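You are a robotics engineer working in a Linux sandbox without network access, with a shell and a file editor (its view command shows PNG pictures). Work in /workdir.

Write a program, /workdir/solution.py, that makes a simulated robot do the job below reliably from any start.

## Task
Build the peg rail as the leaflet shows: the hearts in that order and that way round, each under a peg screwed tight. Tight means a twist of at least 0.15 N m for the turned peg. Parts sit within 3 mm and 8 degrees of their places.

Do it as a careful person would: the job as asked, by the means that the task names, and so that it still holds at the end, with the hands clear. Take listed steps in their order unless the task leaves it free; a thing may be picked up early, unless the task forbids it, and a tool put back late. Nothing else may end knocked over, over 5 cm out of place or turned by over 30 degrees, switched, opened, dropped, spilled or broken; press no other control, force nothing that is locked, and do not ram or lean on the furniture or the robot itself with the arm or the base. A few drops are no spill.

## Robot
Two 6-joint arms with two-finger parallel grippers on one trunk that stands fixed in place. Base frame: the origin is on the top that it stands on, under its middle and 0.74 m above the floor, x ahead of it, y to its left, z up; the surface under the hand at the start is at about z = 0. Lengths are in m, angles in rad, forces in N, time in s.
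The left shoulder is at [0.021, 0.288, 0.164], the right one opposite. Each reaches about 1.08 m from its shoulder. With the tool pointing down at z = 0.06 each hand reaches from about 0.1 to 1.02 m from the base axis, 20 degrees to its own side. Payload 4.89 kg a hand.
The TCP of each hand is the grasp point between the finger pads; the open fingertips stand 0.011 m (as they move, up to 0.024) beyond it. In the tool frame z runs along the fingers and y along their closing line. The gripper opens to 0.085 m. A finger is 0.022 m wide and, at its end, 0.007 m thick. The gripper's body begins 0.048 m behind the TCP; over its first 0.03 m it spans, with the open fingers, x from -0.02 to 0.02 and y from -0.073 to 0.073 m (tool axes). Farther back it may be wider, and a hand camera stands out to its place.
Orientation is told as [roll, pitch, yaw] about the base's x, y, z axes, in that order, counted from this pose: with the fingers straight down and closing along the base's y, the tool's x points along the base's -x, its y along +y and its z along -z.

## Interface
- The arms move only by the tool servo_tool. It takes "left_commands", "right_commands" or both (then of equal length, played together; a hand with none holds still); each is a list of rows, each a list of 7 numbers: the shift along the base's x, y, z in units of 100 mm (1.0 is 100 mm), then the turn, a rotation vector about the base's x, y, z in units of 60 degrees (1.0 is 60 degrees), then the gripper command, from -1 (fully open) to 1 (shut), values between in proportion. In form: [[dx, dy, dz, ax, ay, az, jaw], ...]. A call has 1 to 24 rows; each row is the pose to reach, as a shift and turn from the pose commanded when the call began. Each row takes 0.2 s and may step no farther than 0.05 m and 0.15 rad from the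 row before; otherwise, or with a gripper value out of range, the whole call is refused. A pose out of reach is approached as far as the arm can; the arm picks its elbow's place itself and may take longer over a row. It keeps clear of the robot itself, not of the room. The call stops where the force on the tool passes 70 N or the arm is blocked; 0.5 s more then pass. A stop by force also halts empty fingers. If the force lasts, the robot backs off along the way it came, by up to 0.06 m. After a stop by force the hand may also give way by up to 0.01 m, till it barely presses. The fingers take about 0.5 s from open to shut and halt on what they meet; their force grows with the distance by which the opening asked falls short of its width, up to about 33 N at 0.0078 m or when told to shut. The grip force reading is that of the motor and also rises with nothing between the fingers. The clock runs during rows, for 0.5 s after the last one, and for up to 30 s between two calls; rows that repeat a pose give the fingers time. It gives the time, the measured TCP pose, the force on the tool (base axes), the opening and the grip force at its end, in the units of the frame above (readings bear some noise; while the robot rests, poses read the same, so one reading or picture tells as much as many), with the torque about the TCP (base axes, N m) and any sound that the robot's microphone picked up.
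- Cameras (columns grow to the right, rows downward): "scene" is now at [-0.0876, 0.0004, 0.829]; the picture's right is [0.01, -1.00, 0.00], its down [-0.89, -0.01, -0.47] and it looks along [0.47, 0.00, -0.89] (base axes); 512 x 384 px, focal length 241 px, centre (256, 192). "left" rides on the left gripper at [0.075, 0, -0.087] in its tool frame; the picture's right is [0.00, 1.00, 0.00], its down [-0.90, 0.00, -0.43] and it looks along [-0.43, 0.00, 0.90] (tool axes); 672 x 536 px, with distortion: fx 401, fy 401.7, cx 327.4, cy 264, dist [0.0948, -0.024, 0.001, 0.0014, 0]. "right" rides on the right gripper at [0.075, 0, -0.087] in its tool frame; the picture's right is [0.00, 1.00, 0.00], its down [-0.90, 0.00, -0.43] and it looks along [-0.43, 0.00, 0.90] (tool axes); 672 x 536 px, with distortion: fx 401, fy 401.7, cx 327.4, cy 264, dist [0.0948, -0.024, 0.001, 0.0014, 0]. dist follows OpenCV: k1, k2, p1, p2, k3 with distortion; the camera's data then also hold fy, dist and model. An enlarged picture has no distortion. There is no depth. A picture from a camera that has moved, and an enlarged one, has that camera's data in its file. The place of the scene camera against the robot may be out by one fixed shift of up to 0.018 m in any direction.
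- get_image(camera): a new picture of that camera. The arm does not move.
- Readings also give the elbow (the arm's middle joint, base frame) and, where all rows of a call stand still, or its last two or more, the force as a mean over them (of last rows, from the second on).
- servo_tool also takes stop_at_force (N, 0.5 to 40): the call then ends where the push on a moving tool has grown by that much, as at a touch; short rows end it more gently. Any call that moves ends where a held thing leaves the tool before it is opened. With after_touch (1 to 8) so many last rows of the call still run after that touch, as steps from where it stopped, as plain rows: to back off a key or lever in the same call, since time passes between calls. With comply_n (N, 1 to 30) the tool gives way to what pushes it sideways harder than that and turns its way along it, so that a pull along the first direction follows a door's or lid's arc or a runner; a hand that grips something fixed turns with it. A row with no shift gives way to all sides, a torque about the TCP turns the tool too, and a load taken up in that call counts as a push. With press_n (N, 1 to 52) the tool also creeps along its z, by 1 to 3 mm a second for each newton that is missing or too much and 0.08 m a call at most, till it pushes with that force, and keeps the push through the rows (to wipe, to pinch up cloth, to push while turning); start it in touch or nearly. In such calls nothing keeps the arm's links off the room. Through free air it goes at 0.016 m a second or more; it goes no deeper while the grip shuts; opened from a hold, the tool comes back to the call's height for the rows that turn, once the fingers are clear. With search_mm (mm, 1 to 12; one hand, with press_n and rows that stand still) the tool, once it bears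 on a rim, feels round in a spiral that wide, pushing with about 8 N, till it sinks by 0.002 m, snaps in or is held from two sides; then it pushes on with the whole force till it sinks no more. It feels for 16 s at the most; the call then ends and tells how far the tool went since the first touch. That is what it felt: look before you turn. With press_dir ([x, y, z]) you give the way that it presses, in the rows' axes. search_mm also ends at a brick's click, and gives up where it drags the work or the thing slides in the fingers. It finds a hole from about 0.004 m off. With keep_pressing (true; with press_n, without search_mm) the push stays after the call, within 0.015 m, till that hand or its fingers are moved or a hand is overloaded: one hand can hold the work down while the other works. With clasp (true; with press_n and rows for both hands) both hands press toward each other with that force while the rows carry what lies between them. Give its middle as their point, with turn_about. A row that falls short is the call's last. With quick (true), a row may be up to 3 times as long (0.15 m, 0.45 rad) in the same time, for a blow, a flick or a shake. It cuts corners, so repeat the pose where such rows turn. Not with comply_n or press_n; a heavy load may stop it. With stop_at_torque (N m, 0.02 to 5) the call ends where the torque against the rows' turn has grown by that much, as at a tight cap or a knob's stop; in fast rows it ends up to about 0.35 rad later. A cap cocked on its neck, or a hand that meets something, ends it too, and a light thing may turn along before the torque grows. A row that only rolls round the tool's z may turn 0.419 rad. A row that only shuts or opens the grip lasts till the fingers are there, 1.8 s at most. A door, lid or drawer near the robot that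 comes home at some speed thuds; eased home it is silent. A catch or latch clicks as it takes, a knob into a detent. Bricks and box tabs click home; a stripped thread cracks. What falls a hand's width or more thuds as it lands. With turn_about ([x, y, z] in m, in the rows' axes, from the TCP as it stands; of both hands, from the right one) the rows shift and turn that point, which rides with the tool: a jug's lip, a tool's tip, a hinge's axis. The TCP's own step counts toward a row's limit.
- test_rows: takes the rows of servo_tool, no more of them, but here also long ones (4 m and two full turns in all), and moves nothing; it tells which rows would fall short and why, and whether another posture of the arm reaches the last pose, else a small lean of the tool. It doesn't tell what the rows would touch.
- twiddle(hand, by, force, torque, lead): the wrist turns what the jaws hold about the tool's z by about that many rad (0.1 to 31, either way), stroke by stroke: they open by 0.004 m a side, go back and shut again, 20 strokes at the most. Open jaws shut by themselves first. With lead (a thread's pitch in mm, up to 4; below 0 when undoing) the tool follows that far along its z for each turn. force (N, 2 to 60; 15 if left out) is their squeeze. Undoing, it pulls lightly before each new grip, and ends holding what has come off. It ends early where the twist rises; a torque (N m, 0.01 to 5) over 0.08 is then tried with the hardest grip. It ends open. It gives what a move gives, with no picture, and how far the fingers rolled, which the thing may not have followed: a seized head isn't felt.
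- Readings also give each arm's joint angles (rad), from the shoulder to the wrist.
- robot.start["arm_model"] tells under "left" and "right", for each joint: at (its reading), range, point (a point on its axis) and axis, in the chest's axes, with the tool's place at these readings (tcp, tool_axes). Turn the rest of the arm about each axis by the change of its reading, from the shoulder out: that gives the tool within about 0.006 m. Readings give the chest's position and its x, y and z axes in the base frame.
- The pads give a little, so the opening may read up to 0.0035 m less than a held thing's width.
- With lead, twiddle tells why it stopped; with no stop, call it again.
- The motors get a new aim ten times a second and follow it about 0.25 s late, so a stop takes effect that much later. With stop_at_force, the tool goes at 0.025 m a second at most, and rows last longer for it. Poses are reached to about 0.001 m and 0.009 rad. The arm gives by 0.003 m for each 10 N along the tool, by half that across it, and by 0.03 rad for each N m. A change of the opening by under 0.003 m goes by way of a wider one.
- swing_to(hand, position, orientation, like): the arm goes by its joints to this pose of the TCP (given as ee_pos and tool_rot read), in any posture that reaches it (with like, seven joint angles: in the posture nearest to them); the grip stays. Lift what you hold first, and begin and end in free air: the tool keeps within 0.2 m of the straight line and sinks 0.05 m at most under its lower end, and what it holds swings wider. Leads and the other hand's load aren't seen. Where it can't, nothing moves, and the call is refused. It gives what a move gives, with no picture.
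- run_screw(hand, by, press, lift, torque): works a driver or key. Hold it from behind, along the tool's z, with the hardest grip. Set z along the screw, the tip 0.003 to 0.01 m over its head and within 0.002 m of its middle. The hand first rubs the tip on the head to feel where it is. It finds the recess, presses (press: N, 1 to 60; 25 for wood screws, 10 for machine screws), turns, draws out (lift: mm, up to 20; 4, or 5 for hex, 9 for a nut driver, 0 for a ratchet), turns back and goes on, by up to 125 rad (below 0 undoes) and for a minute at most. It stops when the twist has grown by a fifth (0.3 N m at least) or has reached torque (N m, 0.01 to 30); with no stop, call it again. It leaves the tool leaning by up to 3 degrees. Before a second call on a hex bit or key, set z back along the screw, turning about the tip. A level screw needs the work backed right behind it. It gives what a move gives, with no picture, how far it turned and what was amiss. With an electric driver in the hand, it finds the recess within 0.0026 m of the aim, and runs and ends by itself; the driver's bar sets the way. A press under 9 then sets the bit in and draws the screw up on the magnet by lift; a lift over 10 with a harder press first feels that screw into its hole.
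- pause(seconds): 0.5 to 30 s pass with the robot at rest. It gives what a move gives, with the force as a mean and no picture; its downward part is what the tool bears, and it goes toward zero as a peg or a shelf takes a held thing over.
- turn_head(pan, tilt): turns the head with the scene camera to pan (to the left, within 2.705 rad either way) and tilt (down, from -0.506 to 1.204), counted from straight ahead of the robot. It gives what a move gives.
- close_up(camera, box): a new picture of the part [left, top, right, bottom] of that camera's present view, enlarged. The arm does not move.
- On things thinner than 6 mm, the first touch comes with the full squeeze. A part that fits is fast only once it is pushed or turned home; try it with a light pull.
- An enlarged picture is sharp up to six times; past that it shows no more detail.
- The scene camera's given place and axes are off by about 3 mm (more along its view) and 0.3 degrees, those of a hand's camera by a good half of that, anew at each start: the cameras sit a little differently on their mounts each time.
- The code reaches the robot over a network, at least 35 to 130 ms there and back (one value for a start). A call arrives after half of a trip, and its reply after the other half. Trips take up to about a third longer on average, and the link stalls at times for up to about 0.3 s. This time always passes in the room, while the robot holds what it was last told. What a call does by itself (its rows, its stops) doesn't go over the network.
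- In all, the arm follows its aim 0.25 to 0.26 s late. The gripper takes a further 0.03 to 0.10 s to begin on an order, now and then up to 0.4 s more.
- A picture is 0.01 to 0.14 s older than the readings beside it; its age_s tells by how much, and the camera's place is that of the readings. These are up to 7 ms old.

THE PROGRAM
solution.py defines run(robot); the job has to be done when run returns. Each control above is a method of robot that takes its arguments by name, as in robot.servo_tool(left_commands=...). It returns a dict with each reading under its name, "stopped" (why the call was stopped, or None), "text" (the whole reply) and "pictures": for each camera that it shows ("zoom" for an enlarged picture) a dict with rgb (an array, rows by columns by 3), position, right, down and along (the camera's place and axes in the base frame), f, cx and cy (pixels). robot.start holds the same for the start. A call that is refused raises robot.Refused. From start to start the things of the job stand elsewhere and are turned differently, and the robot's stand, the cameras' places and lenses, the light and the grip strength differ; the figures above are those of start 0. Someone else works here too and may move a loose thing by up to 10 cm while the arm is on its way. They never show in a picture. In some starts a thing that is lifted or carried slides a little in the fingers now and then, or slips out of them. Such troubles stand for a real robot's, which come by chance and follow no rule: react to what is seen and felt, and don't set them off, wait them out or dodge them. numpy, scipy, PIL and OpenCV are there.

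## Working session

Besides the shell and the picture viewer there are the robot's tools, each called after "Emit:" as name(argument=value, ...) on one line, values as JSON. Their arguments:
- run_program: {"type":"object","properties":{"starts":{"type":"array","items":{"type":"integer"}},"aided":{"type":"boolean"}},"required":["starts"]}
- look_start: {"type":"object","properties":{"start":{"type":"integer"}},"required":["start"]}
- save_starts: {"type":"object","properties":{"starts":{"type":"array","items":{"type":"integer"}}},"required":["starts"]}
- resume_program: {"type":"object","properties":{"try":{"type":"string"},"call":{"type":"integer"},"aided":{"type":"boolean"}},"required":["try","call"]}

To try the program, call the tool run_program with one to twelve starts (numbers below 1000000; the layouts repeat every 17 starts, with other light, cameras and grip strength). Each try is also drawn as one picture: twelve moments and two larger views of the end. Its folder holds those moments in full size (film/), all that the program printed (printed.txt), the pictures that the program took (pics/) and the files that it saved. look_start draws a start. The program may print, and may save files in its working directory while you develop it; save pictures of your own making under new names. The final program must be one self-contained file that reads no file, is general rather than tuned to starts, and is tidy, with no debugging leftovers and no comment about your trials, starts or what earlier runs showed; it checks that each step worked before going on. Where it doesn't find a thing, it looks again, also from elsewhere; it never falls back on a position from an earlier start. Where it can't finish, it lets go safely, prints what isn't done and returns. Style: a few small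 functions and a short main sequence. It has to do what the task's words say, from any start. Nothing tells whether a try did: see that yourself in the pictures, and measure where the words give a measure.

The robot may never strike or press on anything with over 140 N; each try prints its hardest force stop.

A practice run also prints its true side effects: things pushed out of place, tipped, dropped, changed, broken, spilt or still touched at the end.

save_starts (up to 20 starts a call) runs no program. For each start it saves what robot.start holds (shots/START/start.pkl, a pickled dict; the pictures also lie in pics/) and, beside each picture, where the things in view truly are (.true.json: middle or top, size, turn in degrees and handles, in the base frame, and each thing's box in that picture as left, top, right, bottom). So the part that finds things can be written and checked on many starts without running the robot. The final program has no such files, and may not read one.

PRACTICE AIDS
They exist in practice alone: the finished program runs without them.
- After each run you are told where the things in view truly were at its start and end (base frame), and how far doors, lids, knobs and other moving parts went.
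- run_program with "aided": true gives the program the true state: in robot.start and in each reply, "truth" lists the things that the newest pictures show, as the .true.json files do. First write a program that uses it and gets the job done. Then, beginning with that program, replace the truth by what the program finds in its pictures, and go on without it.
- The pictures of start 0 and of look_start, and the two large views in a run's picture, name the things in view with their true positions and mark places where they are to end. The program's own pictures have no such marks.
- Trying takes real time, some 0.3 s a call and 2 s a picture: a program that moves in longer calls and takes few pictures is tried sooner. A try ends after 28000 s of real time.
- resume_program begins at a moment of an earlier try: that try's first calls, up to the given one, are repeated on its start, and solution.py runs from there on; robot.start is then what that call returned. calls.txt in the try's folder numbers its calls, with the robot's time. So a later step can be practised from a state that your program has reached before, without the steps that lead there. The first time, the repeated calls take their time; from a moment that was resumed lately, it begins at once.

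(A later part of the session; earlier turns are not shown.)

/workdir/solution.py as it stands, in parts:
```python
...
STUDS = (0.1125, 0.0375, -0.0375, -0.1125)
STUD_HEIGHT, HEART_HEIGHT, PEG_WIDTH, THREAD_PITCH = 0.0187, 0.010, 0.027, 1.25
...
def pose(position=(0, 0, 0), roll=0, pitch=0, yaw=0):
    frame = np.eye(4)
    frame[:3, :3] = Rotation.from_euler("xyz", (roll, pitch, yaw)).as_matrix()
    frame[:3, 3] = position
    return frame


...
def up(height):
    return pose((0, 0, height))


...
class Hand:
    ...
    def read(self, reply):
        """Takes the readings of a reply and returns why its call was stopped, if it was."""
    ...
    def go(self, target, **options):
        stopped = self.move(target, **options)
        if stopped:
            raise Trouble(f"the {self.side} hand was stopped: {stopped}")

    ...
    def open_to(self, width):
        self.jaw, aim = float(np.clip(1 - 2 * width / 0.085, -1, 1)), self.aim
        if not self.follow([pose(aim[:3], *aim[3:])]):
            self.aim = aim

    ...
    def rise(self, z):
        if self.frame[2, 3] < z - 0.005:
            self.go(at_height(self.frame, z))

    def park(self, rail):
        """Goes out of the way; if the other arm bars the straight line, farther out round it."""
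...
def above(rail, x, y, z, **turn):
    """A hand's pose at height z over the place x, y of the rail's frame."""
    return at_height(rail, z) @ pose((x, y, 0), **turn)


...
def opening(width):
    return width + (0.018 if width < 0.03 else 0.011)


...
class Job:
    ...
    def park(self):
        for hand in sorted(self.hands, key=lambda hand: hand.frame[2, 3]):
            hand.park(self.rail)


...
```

```bash
cd /workdir; sed -n 760,1060p dev/main.py; cat dev/tail.py; cat dev/build.sh; cat /tmp/x3.py
```

```text
        for hand in job.hands:
            views.append(look_from(job, hand, above(job.rail, x, hand.sign * y, 0.35, pitch=pitch)))
            hand.park(job.rail)
        for thorough, view in product((False, True), filter(None, views)):
            known = find_parts(view, job.rail, known, thorough)
        if not any(lacks(known, name) for name in PAINTS):
            break
    job.loose = known[len(job.built):]


def placing(grasp, goal):
    """The pose that a part is brought to. A peg comes turned back as far as the wrist can drive it on."""
    if grasp.part.name != "peg":
        return goal
    return goal @ pose(yaw=grasp.hand.easy_yaw + PRE_TURN / 2 - coordinates(inv(grasp.held))[5])


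def rated_grasps(job, part, goal):
    """The grasps on the part that are clear of other things, each with how awkward it is and the hand's poses
    at the part and, if there is one, at the goal."""
    obstacles = job.obstacles(points_of(part)[:, 2].min(), but=part), obstacle_points(job.rail, job.built, RAIL_Z)
    for (held, width, cost), hand in product(grips(part.name), job.hands):
        grasp, frames = Grasp(hand, part, held, width), [part.frame @ inv(held)]
        if tilt(frames[0]) > 1.1 or goal is not None and askew(grasp):
            continue
        if goal is not None:
            frames.append(placing(grasp, goal) @ inv(held))
        winding = np.abs([hand.winding(frame) for frame in frames])
        gap = min(clearance(frame, width, job.rail, points) for frame, points in zip(frames, obstacles))
        cost += 300 * max(0, 0.007 - gap) + 0.05 * winding.sum() + 3 * abs(frames[0][1, 3] - hand.sign * 0.1)
        if gap > 0.0015 and winding.max() < 2.75:
            yield cost + 0.3 * job.attempt * job.chance.random(), grasp, frames


def choose_grasp(job, parts, goal=None):
    """The least awkward grasp on one of the parts that is in reach, or None."""
    options = [option for part in parts for option in rated_grasps(job, part, goal)]
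    for _, grasp, (frame, *placed) in sorted(options, key=lambda option: option[0]):
        carried = [at_height(stop, carrying_height(grasp.part.name)) for stop in (frame, *placed)]
        if job.reaches(grasp.hand, [way_in(frame)[0], frame @ up(-0.008), *carried, *placed]):
            return grasp
    return None


def next_grasp(job, name, goal):
    """A grasp that takes a part of this name to the goal, with True; else one on what has to be moved first."""
    parts = [part for part in job.loose if part.name == name]
    if not parts:
        raise Trouble(f"the {name} part was not found")
    grasp = choose_grasp(job, parts, goal)
    if grasp:
        return grasp, True
    gaps = cdist([middle(part) for part in job.loose], [middle(part) for part in parts]).min(1)
    for index in gaps.argsort()[:sum(gaps < 0.08)]:
        grasp = choose_grasp(job, [job.loose[index]])
        if grasp:
            return grasp, False
    raise Trouble(f"no grasp on the {name} part is clear and in reach")


def look_closely(job, grasp):
    """Brings the open hand near the part and returns the part as it shows from there."""
    hand, part = grasp.hand, grasp.part
    hand.open_to(opening(grasp.width))
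    for frame in way_in(part.frame @ inv(grasp.held)):
        hand.go(frame)
    view = hand.look()
    seen = identify(view, job.rail, part.name, scan(view, shape_of(part.name), part.frame)[1])
    if not seen or np.linalg.norm(middle(seen) - middle(part)) > 0.025:
        raise Trouble(f"the {part.name} part is no longer where it was")
    job.loose = [seen if other is part else other for other in job.loose]
    return seen


def pick_up(job, grasp):
    hand, part = grasp.hand, grasp.part
    frame = part.frame @ inv(grasp.held)
    hand.go(frame @ up(0.055))
    hand.go(frame, stop_at_force=TOUCH_FORCE)
    hand.open_to(grasp.width - 0.008)  # empty fingers that shut all the way would reach down to the board
    if abs(hand.width - grasp.width) > 0.004:
        hand.open_to(opening(grasp.width))
        raise Trouble(f"the fingers did not close on the {part.name} part")
    hand.open_to(0)
    hand.grasp = grasp._replace(held=inv(hand.frame) @ part.frame)
    job.loose = [other for other in job.loose if other is not part]
    hand.rise(carrying_height(part.name))


def fetch(job, name, goal):
    """Picks up a part for this goal and returns the hand. Plans anew if a close look shows the part otherwise."""
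    for _ in range(3):
        grasp, direct = next_grasp(job, name, goal)
        seen = look_closely(job, grasp)
        if apart(seen.frame, grasp.part.frame) < 0.004 and np.abs(seen.frame - grasp.part.frame).max() < 0.12:
            pick_up(job, grasp._replace(part=seen))
            if not direct:
                raise Trouble(f"the {seen.name} part has to be moved first")
            return grasp.hand
        job.park()
    raise Trouble(f"the pictures disagree on how the {seen.name} part lies")


def see_held(hand, view):
    """Measures how the part sits between the fingers now. As shadows have edges too, a slide has to show clearly."""
    name, held = hand.grasp.part.name, hand.grasp.held
    view.frame, shape, pads = hand.mount, shape_of(name), up(-0.015)
    slid = [up(drop) @ pads @ pose(pitch=pitch) @ inv(pads) @ held
            for drop in (-0.004, 0, 0.004) for pitch in np.radians(range(-40, 41, 10))]
    fits = [fit([view], shape, guess, IN_HAND) for guess in [held] + ranked(view, shape, slid)[:3]]
    best = max(fits, key=lambda frame: agreement(view, shape, frame))
    if agreement(view, shape, best) < agreement(view, shape, held) + 0.08:
        best = fit([view], shape, held, IN_HAND, 3)
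    if not shows(view, name, best):
        raise Trouble(f"the {name} part does not show between the fingers")
    hand.grasp = hand.grasp._replace(held=best)


def askew(grasp):
    """Whether the part leans too much in the hand to be set on its stud."""
    return tilt(grasp.held) > (0.15 if grasp.part.name == "peg" else 0.7)


def line_up(job, hand, place, height):
    """Brings the held part to this height over its place on the rail."""
    if askew(hand.grasp):
        raise Trouble(f"the {hand.grasp.part.name} part sits askew between the fingers")
    hand.go(at_height(job.rail @ place, height) @ inv(hand.grasp.held))


def lower_onto_stud(job, hand, place):
    """Lines the held part up with its stud by sight, and lowers it till it touches."""
    name = hand.grasp.part.name
    line_up(job, hand, place, carrying_height(name) + hand.grasp.held[2, 3])
    view = hand.look()
    job.rail = fit([view], rail_shape(*counts(job.built)), job.rail, LEVEL)
    see_held(hand, view)
    line_up(job, hand, place, RAIL_Z + STUD_HEIGHT + 0.005)
    see_held(hand, hand.look())
    line_up(job, hand, place, RAIL_Z + STUD_HEIGHT + 0.005)
    hand.move(job.rail @ place @ up(-0.003) @ inv(hand.grasp.held), step=0.003, stop_at_force=TOUCH_FORCE)
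    if not hand.holds():
        raise Trouble(f"the {name} part left the fingers")


def over_rail(hand):
    """How far the held part's underside is above the rail."""
    return (hand.frame @ hand.grasp.held)[2, 3] - RAIL_Z


def let_go(hand):
    hand.open_to(opening(hand.grasp.width))
    hand.grasp = None


def as_it_lay(part):
    """The part's posture on the ground at the origin, its axis leaning toward x."""
    frame = pose(yaw=-np.arctan2(part.frame[1, 2], part.frame[0, 2])) @ pose(-middle(part)) @ part.frame
    return up(-points_of(Part(part.name, frame))[:, 2].min()) @ frame


def free_spot(job, hand):
    """The hand's pose that sets the held part on a roomy spot of the board nearby, upright if that can be done."""
    (_, part, held, width), obstacles = hand.grasp, job.obstacles(BOARD_Z)
    spots = carry(job.rail, grid((-0.08, 0.09, 0.12), np.arange(-0.24, 0.25, 0.02), (BOARD_Z - RAIL_Z,)))
    room = cdist(spots[:, :2], obstacles[:, :2]).min(1)
    costs = np.linalg.norm(spots - hand.frame[:3, 3], axis=1) + 2 * abs(spots[:, 1]) - 30 * np.minimum(room, 0.07)
    yaws = np.radians((-90, 90, -45, 45, 0, 180))
    for way, spot, yaw in product((np.eye(4), as_it_lay(part)), spots[costs.argsort()[:20]], yaws):
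        frame = pose(spot, yaw=yaw) @ way @ inv(held)
        if tilt(frame) < 1.1 and clearance(up(0.008) @ frame, width, job.rail, obstacles) > 0.008:
            if job.reaches(hand, [at_height(frame, carrying_height(part.name)), frame, way_in(frame)[0]]):
                return frame
    raise Trouble("there is no free spot on the board")


def set_down(job, hand):
    height = carrying_height(hand.grasp.part.name)
    hand.rise(height)
    with suppress(Trouble):
        see_held(hand, hand.look())
    frame = free_spot(job, hand)
    hand.go(at_height(frame, height))
    hand.go(up(0.02) @ frame)
    hand.move(up(-0.01) @ frame, step=0.003, stop_at_force=TOUCH_FORCE)
    let_go(hand)
    hand.go(way_in(frame)[0])


def check_seated(job, hand, part):
    """Looks at a part that has been let go of, and counts it as built if it is in its place."""
    goal = job.rail @ part.frame
    hand.rise(carrying_height(part.name))
    view = hand.look()
    frame, _ = refine(view, job.rail, part.name, goal)
    if not shows(view, part.name, frame) or apart(frame, goal) > 0.003:
        raise Trouble(f"the {part.name} part does not sit in its place")
    job.built.append(Part(part.name, frame))


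def set_heart(job, heart):
    survey(job)
    hand = fetch(job, heart.name, job.rail @ heart.frame)
    lower_onto_stud(job, hand, heart.frame)
    for options in ({}, {"search_mm": 3}):
        if over_rail(hand) > 0.002:
            hand.press([hand.frame] * 8, **options)
    if over_rail(hand) > 0.004:
        raise Trouble(f"the {heart.name} heart did not go down on its stud")
    let_go(hand)
    check_seated(job, hand, heart)


def start_thread(job, hand, stud):
    """Sets the held peg on the stud and turns it without letting go, until it withstands a light pull."""
    weight = hand.load()
    lower_onto_stud(job, hand, placing(hand.grasp, stud))
    if abs(over_rail(hand) - STUD_HEIGHT) > 0.004:
        raise Trouble("the peg did not meet its stud")
    peg = hand.frame @ hand.grasp.held
    hand.press([peg @ pose(yaw=-turn) @ inv(hand.grasp.held) for turn in np.linspace(0, PRE_TURN, 36)[1:]])
    turned = hand.frame
    hand.go(up(0.003) @ turned)
    if hand.load() < weight + 0.8:
        raise Trouble("the peg's thread did not take")
    hand.go(turned)
    let_go(hand)


def tighten(job, hand, stud):
    hand.open_to(opening(PEG_WIDTH))
    frame = at_height(job.rail @ stud, RAIL_Z + STUD_HEIGHT + 0.053)
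    if apart(hand.frame, frame) > 0.03:
        hand.go(way_in(frame)[1])
    hand.go(frame, stop_at_force=2 * TOUCH_FORCE)
    for _ in range(4):
        stopped = hand.read(job.robot.twiddle(hand=hand.side, by=31, force=20, torque=TIGHT_TORQUE, lead=THREAD_PITCH))
        if stopped:
            break
    hand.open_to(opening(PEG_WIDTH))
    if not stopped or "torque" not in stopped:
        raise Trouble(f"the peg did not come tight: {stopped}")


def screw_peg(job, peg):
    survey(job)
    goal = job.rail @ peg.frame
    if any(part.name == "peg" and apart(part.frame, goal) < 0.012 and tilt(part.frame) < 0.2 for part in job.loose):
        hand = max(job.hands, key=lambda hand: hand.sign * goal[1, 3])
    else:
        hand = fetch(job, "peg", goal)
        start_thread(job, hand, peg.frame)
    tighten(job, hand, peg.frame)
    check_seated(job, hand, peg)


def clear_hands(job):
    """Sets down whatever is held, if need be right below, and takes the hands out of the way."""
    for hand in job.hands:
        if hand.holds():
            try:
                set_down(job, hand)
            except Trouble as trouble:
                print(trouble)
        if hand.holds():
            hand.move(at_height(hand.frame, 0.02), stop_at_force=TOUCH_FORCE)
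        if hand.grasp:
            let_go(hand)
    job.park()


def persist(job, step, *arguments):
    """Runs a step until it works, clearing the hands after each go."""
    for job.attempt in range(1, ATTEMPTS + 1):
        try:
            return step(job, *arguments)
        except Trouble as trouble:
            if job.attempt == ATTEMPTS:
                raise
            print(f"Trying again, as {trouble}.")
        finally:
            clear_hands(job)


def run(robot):
    job = Job(robot)
    try:
        find_rail(job)
        for hand in job.hands:
            persist(job, calibrate, hand)
        for heart in persist(job, read_leaflet):
            persist(job, set_heart, heart)
        for y in STUDS:
            persist(job, screw_peg, Part("peg", pose((0, y, HEART_HEIGHT))))
        print("The peg rail is built.")
    except Trouble as trouble:
        hearts, pegs = counts(job.built)
        print(f"Stopped, as {trouble}. Not done: {len(STUDS) - hearts} of the hearts, {len(STUDS) - pegs} of the pegs.")


# ---- development logging ----
import time as _time, pickle as _pickle, traceback as _tb
np.set_printoptions(precision=2, suppress=True, linewidth=200)
_LOG = open("log.txt", "w")
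_S = {"t": 0, "pic": 0, "tests": 0, "truth": None}
_REC = []
def _log(*a):
    print(f"[{_S['t']:6.1f}]", *a, file=_LOG, flush=True)
def _c(frame):
    c = coordinates(frame); return np.r_[c[:3] * 1e3, np.degrees(c[3:])]
class _Spy:
    def __init__(s, robot):
        s._r, s.start, s.Refused, s.n = robot, robot.start, robot.Refused, 0
    def __getattr__(s, name):
        def call(**k):
            r = getattr(s._r, name)(**k); s.n += 1
            _S["t"] = r.get("t", _S["t"])
            if name == "test_rows":
                _S["tests"] += 1
                if "fall short" in r["text"] and _S["tests"] % 10 == 1: _log("test", r["text"][:160].replace("\n", " "))
            elif name in ("get_image", "close_up"):
                _S["pic"] += 1; _S["truth"] = r.get("truth"); _log(f"#{s.n} picture", k); _S["picn"] = s.n
            else:
                side = _S["side"] = k.get("hand") or ("left" if "left_commands" in k else "right" if "right_commands" in k else _S["side"])
                rows = k.get(side + "_commands")
                _log(f"#{s.n}", name, side, len(rows) if rows else "", {a: b for a, b in k.items() if "commands" not in a and a != "hand"} or "",
                     np.array(r[side + "_ee_pos"]) * 1e3, np.degrees(r[side + "_tool_rot"]), "F", r.get(side + "_mean force", r[side + "_ft_force"]), "w", r[side + "_grip_width"],
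                     (r["stopped"] or "")[:90].replace("the force on the tool changed by as much as was asked","TOUCH"), [f"{a}={r[a]}" for a in r if "sound" in a or "roll" in a or "hear" in a] or "")
            return r
        return call
def _wrap(name, show=None):
    f = globals()[name]
    def g(*a, **k):
        t = _time.process_time()
        if show is None: _log(">>", name)
        try:
            r = f(*a, **k)
        except Trouble as e:
            _log("!!", name, e); raise
        if show: _log("==", name, *show(r, *a, **k), f"({_time.process_time() - t:.1f}s)")
        return r
    globals()[name] = g
for _n in ("calibrate", "set_heart", "screw_peg", "set_down", "start_thread", "tighten", "pick_up"):
    if _n in globals(): _wrap(_n)
_wrap("read_leaflet", lambda r, job: [[(p.name, int(_c(p.frame)[5])) for p in r]] + [_c(h.mount) for h in job.hands] + [_c(job.rail)])
_wrap("survey", lambda r, job: [f"\n      {p.name} {_c(p.frame)}" for p in job.loose])
_wrap("choose_grasp", lambda r, *a: ["NONE"] if r is None else [r.hand.side, r.part.name, r.width, "at", _c(r.part.frame @ inv(r.held)), "held", _c(r.held), "tests", _S["tests"]])
_wrap("lower_onto_stud", lambda r, job, hand, *a: [round(over_rail(hand) * 1e3, 2), "rail", _c(job.rail)])
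_look = Hand.look
_VIEWS = {}
def _look2(hand, box=None):
    v = _look(hand, box); _VIEWS[_S["picn"]] = dict(frame=v.frame, white=hand.white, hand=hand.frame, mount=hand.mount, t=_S["t"], side=hand.side, truth=_S["truth"]); return v
Hand.look = _look2
_see_held = see_held
def see_held(hand, view):
    before = hand.grasp.held
    _REC.append(dict(pic=_S["picn"], hand=hand.frame, mount=hand.mount, white=hand.white, name=hand.grasp.part.name, before=before))
    _see_held(hand, view); r = _REC[-1]["after"] = hand.grasp.held
    _log("== held", _c(r), "change", _c(r)[:3] - _c(before)[:3], _c(r @ inv(before))[3:], "agree", round(agreement(view, shape_of(hand.grasp.part.name), r), 2))
    return r
_wrap("look_closely", lambda r, job, grasp: [r.name, _c(r.frame), "change", _c(r.frame)[:3] - _c(grasp.part.frame)[:3], round(np.abs(r.frame - grasp.part.frame).max(), 3)])
_wrap("check_seated", lambda r, job, hand, part: [part.name, _c(job.built[-1].frame)])
_wrap("free_spot", lambda r, job, hand: [_c(r), "part", _c(r @ hand.grasp.held)])
_run = run
def run(robot):
    try:
        _run(_Spy(robot))
    except Exception:
        print(_tb.format_exc()[-1500:])
    finally:
        _pickle.dump(_REC, open("rec.pkl", "wb")); _pickle.dump(_VIEWS, open("views.pkl", "wb"))
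        print("t", _S["t"], "pictures", _S["pic"], "tests", _S["tests"], "cpu", round(_time.process_time()))
cat /workdir/dev/main.py /workdir/dev/tail.py $@ > /workdir/solution.py

def run(robot):
    robot.start["pictures"] = {s: robot.get_image(camera=s)["pictures"][s] for s in ("left", "right")}
    job = Job(robot); hand = job.hands[0]; job.rail = pose((0.3095, 0.1347, RAIL_Z))
    def truth(y):
        T = robot.get_image(camera="left")["truth"]
        p = [t for t in T if t["name"] == "turned peg" and abs(t["centre"][1] - y - 0.1347) < 0.01]
        return p[0]["yaw"] if p else None
    hand.go(above(job.rail, 0.0, 0, 0.25))
    for y, sign, n in zip(STUDS, (-1, 1, -1, 1), (14, 10, 14, 10)):
        hand.open_to(opening(PEG_WIDTH))
        frame = above(job.rail, 0, y, 0.102)
        hand.go(up(0.08) @ frame); hand.go(frame, stop_at_force=8)
        base = np.mean([robot.pause(seconds=0.6)["left_wrist_torque"][2] for _ in range(4)])
        hand.open_to(0)
        line = [(0, truth(y), round(float(robot.pause(seconds=0.6)["left_wrist_torque"][2] - base), 2))]
        for k in range(1, n + 1):
            r = robot.servo_tool(left_commands=[[0, 0, 0, 0, 0, sign * 3 * j / 4 / 60, 1] for j in (1, 2, 3, 4)])
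            line.append((round(float(np.degrees(r["left_tool_rot"][2]))), truth(y) if k % 2 == 0 else "", round(float(r["left_wrist_torque"][2] - base), 2)))
            if abs(line[-1][2]) > 0.6: break
        print(y, sign, " | ".join(" ".join(map(str, l)) for l in line))
        hand.read(robot.pause(seconds=0.5)); hand.open_to(opening(PEG_WIDTH)); hand.rise(0.18)
```

```bash
cd /workdir; cp dev/main.py solution.py; ls runs; grep -h twiddle runs/021*/log.txt | cut -c1-260 | head -30; grep -h twiddle runs/0{18,21}*/log.txt | sed 's/.* w [0-9.]* //' | sed 's/[0-9]\+\.[0-9]*/N/g' | sort | uniq -c; ls runs/021_start58; cat runs/021_start58/printed.txt | tail -30
```

```text
002_start0
003_start0
004_start0
005_start0
006_start0
007_start0
008_start1
008_start5
008_start9
009_start10
009_start11
009_start12
009_start14
009_start16
009_start2
009_start3
009_start4
009_start6
009_start7
009_start8
010_start10
011_start0
012_start0
013_start0
013_start3
014_start3
015_start3
016_start17
016_start18
016_start19
016_start20
016_start21
016_start22
017_start23
017_start24
017_start25
017_start26
017_start27
017_start28
017_start29
017_start30
018_start31
018_start32
018_start33
018_start34
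018_start35
018_start36
018_start37
018_start38
018_start39
018_start40
018_start41
018_start43
019_start33
020_start23
020_start24
020_start25
020_start26
020_start27
020_start28
020_start29
020_start30
021_start42
021_start44
021_start45
021_start46
021_start47
021_start49
021_start55
021_start57
021_start58
021_start60
022_start58
023_start58
024_start58
025_start58
[ 419.4] #194 twiddle right  {'by': 31, 'force': 20, 'torque': 0.25, 'lead': 1.25} [309.7 148.1 106.1] [  -0.23   -0.52 -100.61] F [0.01, 0.0, 0.18] w 0.0403  ['fingers rolled=17.453']
[ 493.2] #195 twiddle right  {'by': 31, 'force': 20, 'torque': 0.25, 'lead': 1.25} [310.5 148.1 102.9] [ 0.    0.92 57.7 ] F [-0.01, -0.08, 0.01] w 0.0403 the twist at the wrist rose to the torque asked for ['fingers rolled=15.778']
[ 631.0] #238 twiddle right  {'by': 31, 'force': 20, 'torque': 0.25, 'lead': 1.25} [309.5  72.2 107. ] [   0.46   -0.29 -100.5 ] F [0.13, 0.17, 0.13] w 0.0397  ['fingers rolled=17.453']
[ 703.6] #239 twiddle right  {'by': 31, 'force': 20, 'torque': 0.25, 'lead': 1.25} [309.6  72.2 105. ] [-0.63 -0.4  65.72] F [-0.34, 0.19, 0.31] w 0.0405 the twist at the wrist rose to the torque asked for ['fingers rolled=15.778']
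[ 844.0] #282 twiddle left  {'by': 31, 'force': 20, 'torque': 0.25, 'lead': 1.25} [310.7  -2.  105.7] [  0.63   0.52 169.82] F [0.03, -0.02, 0.01] w 0.0402  ['fingers rolled=19.024']
[ 908.7] #283 twiddle left  {'by': 31, 'force': 20, 'torque': 0.25, 'lead': 1.25} [310.5  -2.3 102.6] [ -0.11  -1.15 -61.99] F [0.2, 0.03, -0.25] w 0.0402 the twist at the wrist rose to the torque asked for ['fingers rolled=14.382']
[1043.0] #325 twiddle left  {'by': 31, 'force': 20, 'torque': 0.25, 'lead': 1.25} [309.8 -77.1 105.2] [ -0.4   -0.92 159.63] F [0.16, -0.08, -0.11] w 0.0405  ['fingers rolled=19.199']
[1107.1] #326 twiddle left  {'by': 31, 'force': 20, 'torque': 0.25, 'lead': 1.25} [311.  -77.7 102.2] [  0.     1.38 -52.43] F [-0.16, -0.08, -0.08] w 0.0391 the twist at the wrist rose to the torque asked for ['fingers rolled=13.945']
[ 400.6] #200 twiddle right  {'by': 31, 'force': 20, 'torque': 0.25, 'lead': 1.25} [310.1  47.7 105.9] [  0.4   -0.23 -99.81] F [0.23, -0.18, -0.03] w 0.0386  ['fingers rolled=17.453']
[ 473.9] #201 twiddle right  {'by': 31, 'force': 20, 'torque': 0.25, 'lead': 1.25} [310.5  47.8 103. ] [-0.23 -0.4  66.52] F [-0.36, 0.25, -0.28] w 0.0397 the twist at the wrist rose to the torque asked for ['fingers rolled=15.778']
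[ 612.7] #245 twiddle left  {'by': 31, 'force': 20, 'torque': 0.25, 'lead': 1.25} [309.7 -27.1 106. ] [  0.    0.  159.8] F [-0.02, 0.09, 0.11] w 0.0394  ['fingers rolled=19.199']
[ 676.8] #246 twiddle left  {'by': 31, 'force': 20, 'torque': 0.25, 'lead': 1.25} [309.8 -26.9 103.5] [  0.63   0.4  -53.4 ] F [-0.16, 0.09, -0.01] w 0.0394 the twist at the wrist rose to the torque asked for ['fingers rolled=13.963']
[ 813.0] #289 twiddle left  {'by': 31, 'force': 20, 'torque': 0.25, 'lead': 1.25} [ 310.2 -103.2  106.6] [ -0.11   0.52 159.51] F [-0.01, 0.11, -0.2] w 0.0392  ['fingers rolled=19.199']
[ 876.9] #290 twiddle left  {'by': 31, 'force': 20, 'torque': 0.25, 'lead': 1.25} [ 310.6 -103.   103.4] [  0.06  -0.92 -58.16] F [0.11, 0.24, -0.05] w 0.0399 the twist at the wrist rose to the torque asked for ['fingers rolled=13.963']
[1005.5] #332 twiddle right  {'by': 31, 'force': 20, 'torque': 0.25, 'lead': 1.25} [ 309.7 -178.   105.3] [  -0.8    -0.11 -130.52] F [-0.19, 0.03, 0.02] w 0.0394  ['fingers rolled=17.977']
[1071.9] #333 twiddle right  {'by': 31, 'force': 20, 'torque': 0.25, 'lead': 1.25} [ 311.2 -178.6  102.7] [  0.     0.69 -57.3 ] F [-0.02, 0.07, -0.27] w 0.0403 the twist at the wrist rose to the torque asked for ['fingers rolled=14.853']
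[ 410.6] #205 twiddle right  {'by': 31, 'force': 20, 'torque': 0.25, 'lead': 1.25} [309.1 247.1 108.4] [  0.69   0.8  -89.78] F [0.19, 0.34, 0.27] w 0.041  ['fingers rolled=17.279']
[ 483.8] #206 twiddle right  {'by': 31, 'force': 20, 'torque': 0.25, 'lead': 1.25} [309.1 247.2 106.9] [-0.4  -0.92 69.9 ] F [0.1, -0.04, 0.16] w 0.0405 the twist at the wrist rose to the torque asked for ['fingers rolled=15.778']
[ 621.5] #250 twiddle left  {'by': 31, 'force': 20, 'torque': 0.25, 'lead': 1.25} [309.7 172.4 105.5] [  -0.52    0.29 -169.6 ] F [0.08, 0.17, 0.01] w 0.0402  ['fingers rolled=18.675']
[ 689.7] #251 twiddle left  {'by': 31, 'force': 20, 'torque': 0.25, 'lead': 1.25} [310.  172.7 102.9] [  0.4    0.69 -80.39] F [0.06, 0.02, 0.16] w 0.0402 the twist at the wrist rose to the torque asked for ['fingers rolled=15.167']
[ 825.2] #294 twiddle left  {'by': 31, 'force': 20, 'torque': 0.25, 'lead': 1.25} [309.4  97.8 106.4] [  -0.4    -0.69 -179.68] F [-0.02, 0.0, 0.02] w 0.04  ['fingers rolled=18.85']
[ 889.9] #295 twiddle left  {'by': 31, 'force': 20, 'torque': 0.25, 'lead': 1.25} [310.2  97.6 103.1] [ -0.23   1.2  -56.72] F [-0.03, 0.02, 0.07] w 0.04 the twist at the wrist rose to the torque asked for ['fingers rolled=14.416']
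[1018.8] #337 twiddle right  {'by': 31, 'force': 20, 'torque': 0.25, 'lead': 1.25} [309.6  22.  105.6] [  -0.17    0.8  -110.41] F [-0.02, -0.01, -0.13] w 0.039  ['fingers rolled=17.628']
[1085.6] #338 twiddle right  {'by': 31, 'force': 20, 'torque': 0.25, 'lead': 1.25} [309.5  22.1 102.1] [  0.69   0.52 -58.9 ] F [-0.05, 0.03, 0.06] w 0.0404 the twist at the wrist rose to the torque asked for ['fingers rolled=15.045']
[ 480.3] #220 twiddle left  {'by': 31, 'force': 20, 'torque': 0.25, 'lead': 1.25} [309.6 148.2 105.8] [  0.52   0.69 180.02] F [0.19, 0.13, -0.2] w 0.04  ['fingers rolled=18.85']
[ 545.1] #221 twiddle left  {'by': 31, 'force': 20, 'torque': 0.25, 'lead': 1.25} [309.6 146.8 103.1] [  0.11  -1.26 -58.16] F [-0.16, -0.15, 0.17] w 0.039 the twist at the wrist rose to the torque asked for ['fingers rolled=14.399']
[ 678.7] #263 twiddle right  {'by': 31, 'force': 20, 'torque': 0.25, 'lead': 1.25} [310.3  72.1 107. ] [  -0.52   -0.69 -100.21] F [0.16, -0.09, 0.02] w 0.0391  ['fingers rolled=17.453']
[ 751.4] #264 twiddle right  {'by': 31, 'force': 20, 'torque': 0.25, 'lead': 1.25} [310.   71.7 103. ] [ 0.    0.92 54.72] F [0.12, 0.03, 0.28] w 0.04 the twist at the wrist rose to the torque asked for ['fingers rolled=15.778']
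[ 887.5] #307 twiddle right  {'by': 31, 'force': 20, 'torque': 0.25, 'lead': 1.25} [309.9  -3.  106.9] [   0.29   -0.06 -109.89] F [-0.11, -0.25, 0.1] w 0.0392  ['fingers rolled=17.628']
[ 946.6] #308 twiddle right  {'by': 31, 'force': 20, 'torque': 0.25, 'lead': 1.25} [310.   -2.8 103.9] [   0.52   -0.11 -110.18] F [-0.13, -0.11, -0.12] w 0.0399  ['fingers rolled=15.708']
     83  ['fingers rolled=N']
     76 the twist at the wrist rose to the torque asked for ['fingers rolled=N']
calls.txt
film
film.png
log.txt
pics
printed.txt
rec.pkl
solution.py
views.pkl
Trying again, as the fingers did not close on the teal part.
Trying again, as the peg part has to be moved first.
The peg rail is built.
t 1217.6 pictures 66 tests 87 cpu 39
```

```bash
cd /workdir; for d in runs/0{16,18,21}_*; do echo -n "$d: "; grep -h -e twiddle -e '>> tighten' $d/log.txt | sed -e 's/.*>> tighten/ |/' -e 's/.*twiddle \(l\|r\).*rose.*rolled=\([0-9]*\.[0-9]\).*/\1T\2/' -e 's/.*twiddle \(l\|r\).*rolled=\([0-9]*\.[0-9]\).*/\1 \2/' | tr '\n' ' '; echo; done; grep -n -B3 -A6 "#308 twiddle" runs/021_start46/log.txt | cut -c1-220
```

```text
runs/016_start17:  | r 17.4 rT15.7  | r 17.6 rT15.7  | l 19.1 lT13.9  | r 17.9 rT14.8 
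runs/016_start18:  | r 17.4 r 18.8 rT1.5  | l 19.0 lT13.9  | l 19.1 lT13.7  | l 19.1 lT13.9 
runs/016_start19:  | r 17.4 rT15.7  | l 19.0 lT14.3  | l 19.0 lT14.3  | r 17.8 rT14.8 
runs/016_start20:  | l 19.0 lT14.3  | l 19.1 lT14.0  | r 17.8 rT14.8  | r 17.9 rT14.8 
runs/016_start21:  | l 18.8 lT14.3  | r 17.4 rT15.7  | l 19.0 lT13.9  | r 17.8 rT14.8 
runs/016_start22:  | r 17.4 r 15.7 rT0.0  | l 19.0 lT14.0  | r 17.6 rT14.8  | l 19.1 lT13.9 
runs/018_start31:  | r 17.4 rT15.7  | r 17.6 rT15.0  | r 17.8 rT15.0  | l 19.3 lT13.9 
runs/018_start32:  | l 18.8 lT14.3  | r 17.4 r 15.7 rT0.0  | l 19.0 lT14.1  | l 19.1 lT13.9 
runs/018_start33:  | r 17.4 rT15.7  | r 17.4 rT15.7  | l 19.0 lT14.3  | r 17.8 rT14.8 
runs/018_start34:  | r 17.4 rT15.8  | r 17.6 rT15.7  | l 19.1 lT13.9  | r 17.9 rT15.0 
runs/018_start35:  | r 17.4 rT15.7  | l 19.0 lT13.9  | l 19.0 lT13.9  | l 19.1 lT13.9 
runs/018_start36:  | r 17.4 r 15.7 rT0.0  | l 19.0 lT14.1  | l 19.0 lT14.1  | r 17.8 rT15.0 
runs/018_start37:  | l 19.0 lT13.9  | l 19.1 lT13.9  | r 17.8 rT14.8  | l 19.3 lT13.9 
runs/018_start38:  | l 18.8 l 15.3 lT0.3  | l 19.0 lT14.5  | r 17.6 rT15.7  | r 17.8 rT15.6 
runs/018_start39:  | r 17.4 rT15.7  | l 19.0 lT14.3  | r 17.6 r 15.7 rT0.0  | l 19.1 lT14.2 
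runs/018_start40: 
runs/018_start41: 
runs/018_start43: 
runs/021_start42:  | r 17.4 rT15.7  | r 17.4 rT15.7  | l 19.0 lT14.3  | l 19.1 lT13.9 
runs/021_start44:  | r 17.4 rT15.7  | l 19.1 lT13.9  | l 19.1 lT13.9  | r 17.9 rT14.8 
runs/021_start45:  | r 17.2 rT15.7  | l 18.6 lT15.1  | l 18.8 lT14.4  | r 17.6 rT15.0 
runs/021_start46:  | l 18.8 lT14.3  | r 17.4 rT15.7  | r 17.6 r 15.7 rT0.0  | l 19.1 lT13.9 
runs/021_start47:  | l 18.8 lT14.4  | r 17.4 r 15.7 rT0.1  | r 17.6 rT14.8  | l 19.1 lT13.9 
runs/021_start49:  | l 18.8 lT14.3  | l 19.0 lT13.9  | r 17.6 rT14.8  | l 19.1 lT13.9 
runs/021_start55:  | l 18.8 lT14.3  | l 19.0 lT14.3  | r 17.6 rT14.8  | r 17.8 rT14.8 
runs/021_start57:  | r 17.4 rT15.7  | r 17.4 r 15.7 rT0.0  | l 19.0 lT13.9  | l 19.1 lT13.9 
runs/021_start58:  | r 17.2 rT15.7  | r 17.4 rT15.7  | l 18.8 lT14.5  | l 19.0 lT13.9 
runs/021_start60:  | l 18.5 lT14.9  | l 18.6 lT14.5  | l 18.8 lT14.3  | l 19.0 lT14.5 
401-[ 823.2] #305 servo_tool right 1  [311.1  -1.6 110.2] [ -0.63   0.   -96.49] F [-0.18, 0.22, 0.0] w 0.0449  
402-[ 828.0] #306 servo_tool right 21 {'stop_at_force': 10} [311.   -3.  108.9] [-0.11 -0.17  0.11] F [0.2, 0.7, 0.5] w 0.0451  
403-[ 887.5] #307 twiddle right  {'by': 31, 'force': 20, 'torque': 0.25, 'lead': 1.25} [309.9  -3.  106.9] [   0.29   -0.06 -109.89] F [-0.11, -0.25, 0.1] w 0.0392  ['fingers rolled=17.628']
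404:[ 946.6] #308 twiddle right  {'by': 31, 'force': 20, 'torque': 0.25, 'lead': 1.25} [310.   -2.8 103.9] [   0.52   -0.11 -110.18] F [-0.13, -0.11, -0.12] w 0.0399  ['fingers rolled=15.708']
405-[ 966.1] #309 twiddle right  {'by': 31, 'force': 20, 'torque': 0.25, 'lead': 1.25} [309.7  -3.  104.4] [-0.23 -0.4  63.03] F [0.23, 0.0, -0.11] w 0.039 the twist at the wrist rose to the torque asked for ['fingers ro
406-[ 967.2] #310 servo_tool right 1  [309.7  -3.  104.3] [-0.23 -0.4  63.03] F [0.11, -0.16, -0.19] w 0.0451  
407-[ 968.8] #311 servo_tool right 5  [309.8  -2.4 175.6] [-0.23 -0.4  63.03] F [-0.9, -0.6, -0.6] w 0.0451  
408-[ 968.8] #312 picture {'camera': 'right'}
409-[ 968.8] == check_seated peg [310.31  -2.62  47.     0.     0.     0.33] (0.1s)
410-[ 970.2] #313 servo_tool right 3  [308.5  -2.4 199.6] [-0.23 -0.4  63.03] F [-0.3, 0.2, -0.3] w 0.0451  
```

```bash
cd /workdir/dev; cat > xtorque.py <<'EOF'


_jobs = []
_Job = Job
class Job(_Job):
    def __init__(s, robot):
        super().__init__(robot); _jobs.append(s)
_run2 = run
def run(robot):
    _run2(robot)
    job = _jobs[0]; job.robot = robot
    for h in job.hands: h.robot = robot
    for y in STUDS:
        goal = job.rail @ pose((0, y, 0))
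        hand = max(job.hands, key=lambda hand: hand.sign * goal[1, 3]); s = hand.side
        job.park()
        hand.open_to(opening(PEG_WIDTH))
        frame = above(job.rail, 0, y, 0.102)
        hand.go(up(0.08) @ frame); hand.go(frame, stop_at_force=8)
        tq = lambda n: np.mean([robot.pause(seconds=0.5)[s + "_wrist_torque"][2] for _ in range(n)])
        base = tq(6)
        hand.open_to(0)
        g = robot.pause(seconds=0.5)[s + "_gripper_force"]
        line = []
        for k in range(10):
            r = robot.servo_tool(**{s + "_commands": [[0, 0, 0, 0, 0, 2.5 * j / 4 / 60, 1] for j in (1, 2, 3, 4)]})
            line.append(int(round(-100 * ((r[s + "_wrist_torque"][2] + tq(1)) / 2 - base))))
        print(s[0], "grip", g, *line)
        hand.read(robot.pause(seconds=0.5)); hand.open_to(opening(PEG_WIDTH)); hand.rise(0.18)
    job.park()
EOF
sh build.sh xtorque.py; python -c "import ast;ast.parse(open('/workdir/solution.py').read())"
```

```text
(no output)
```

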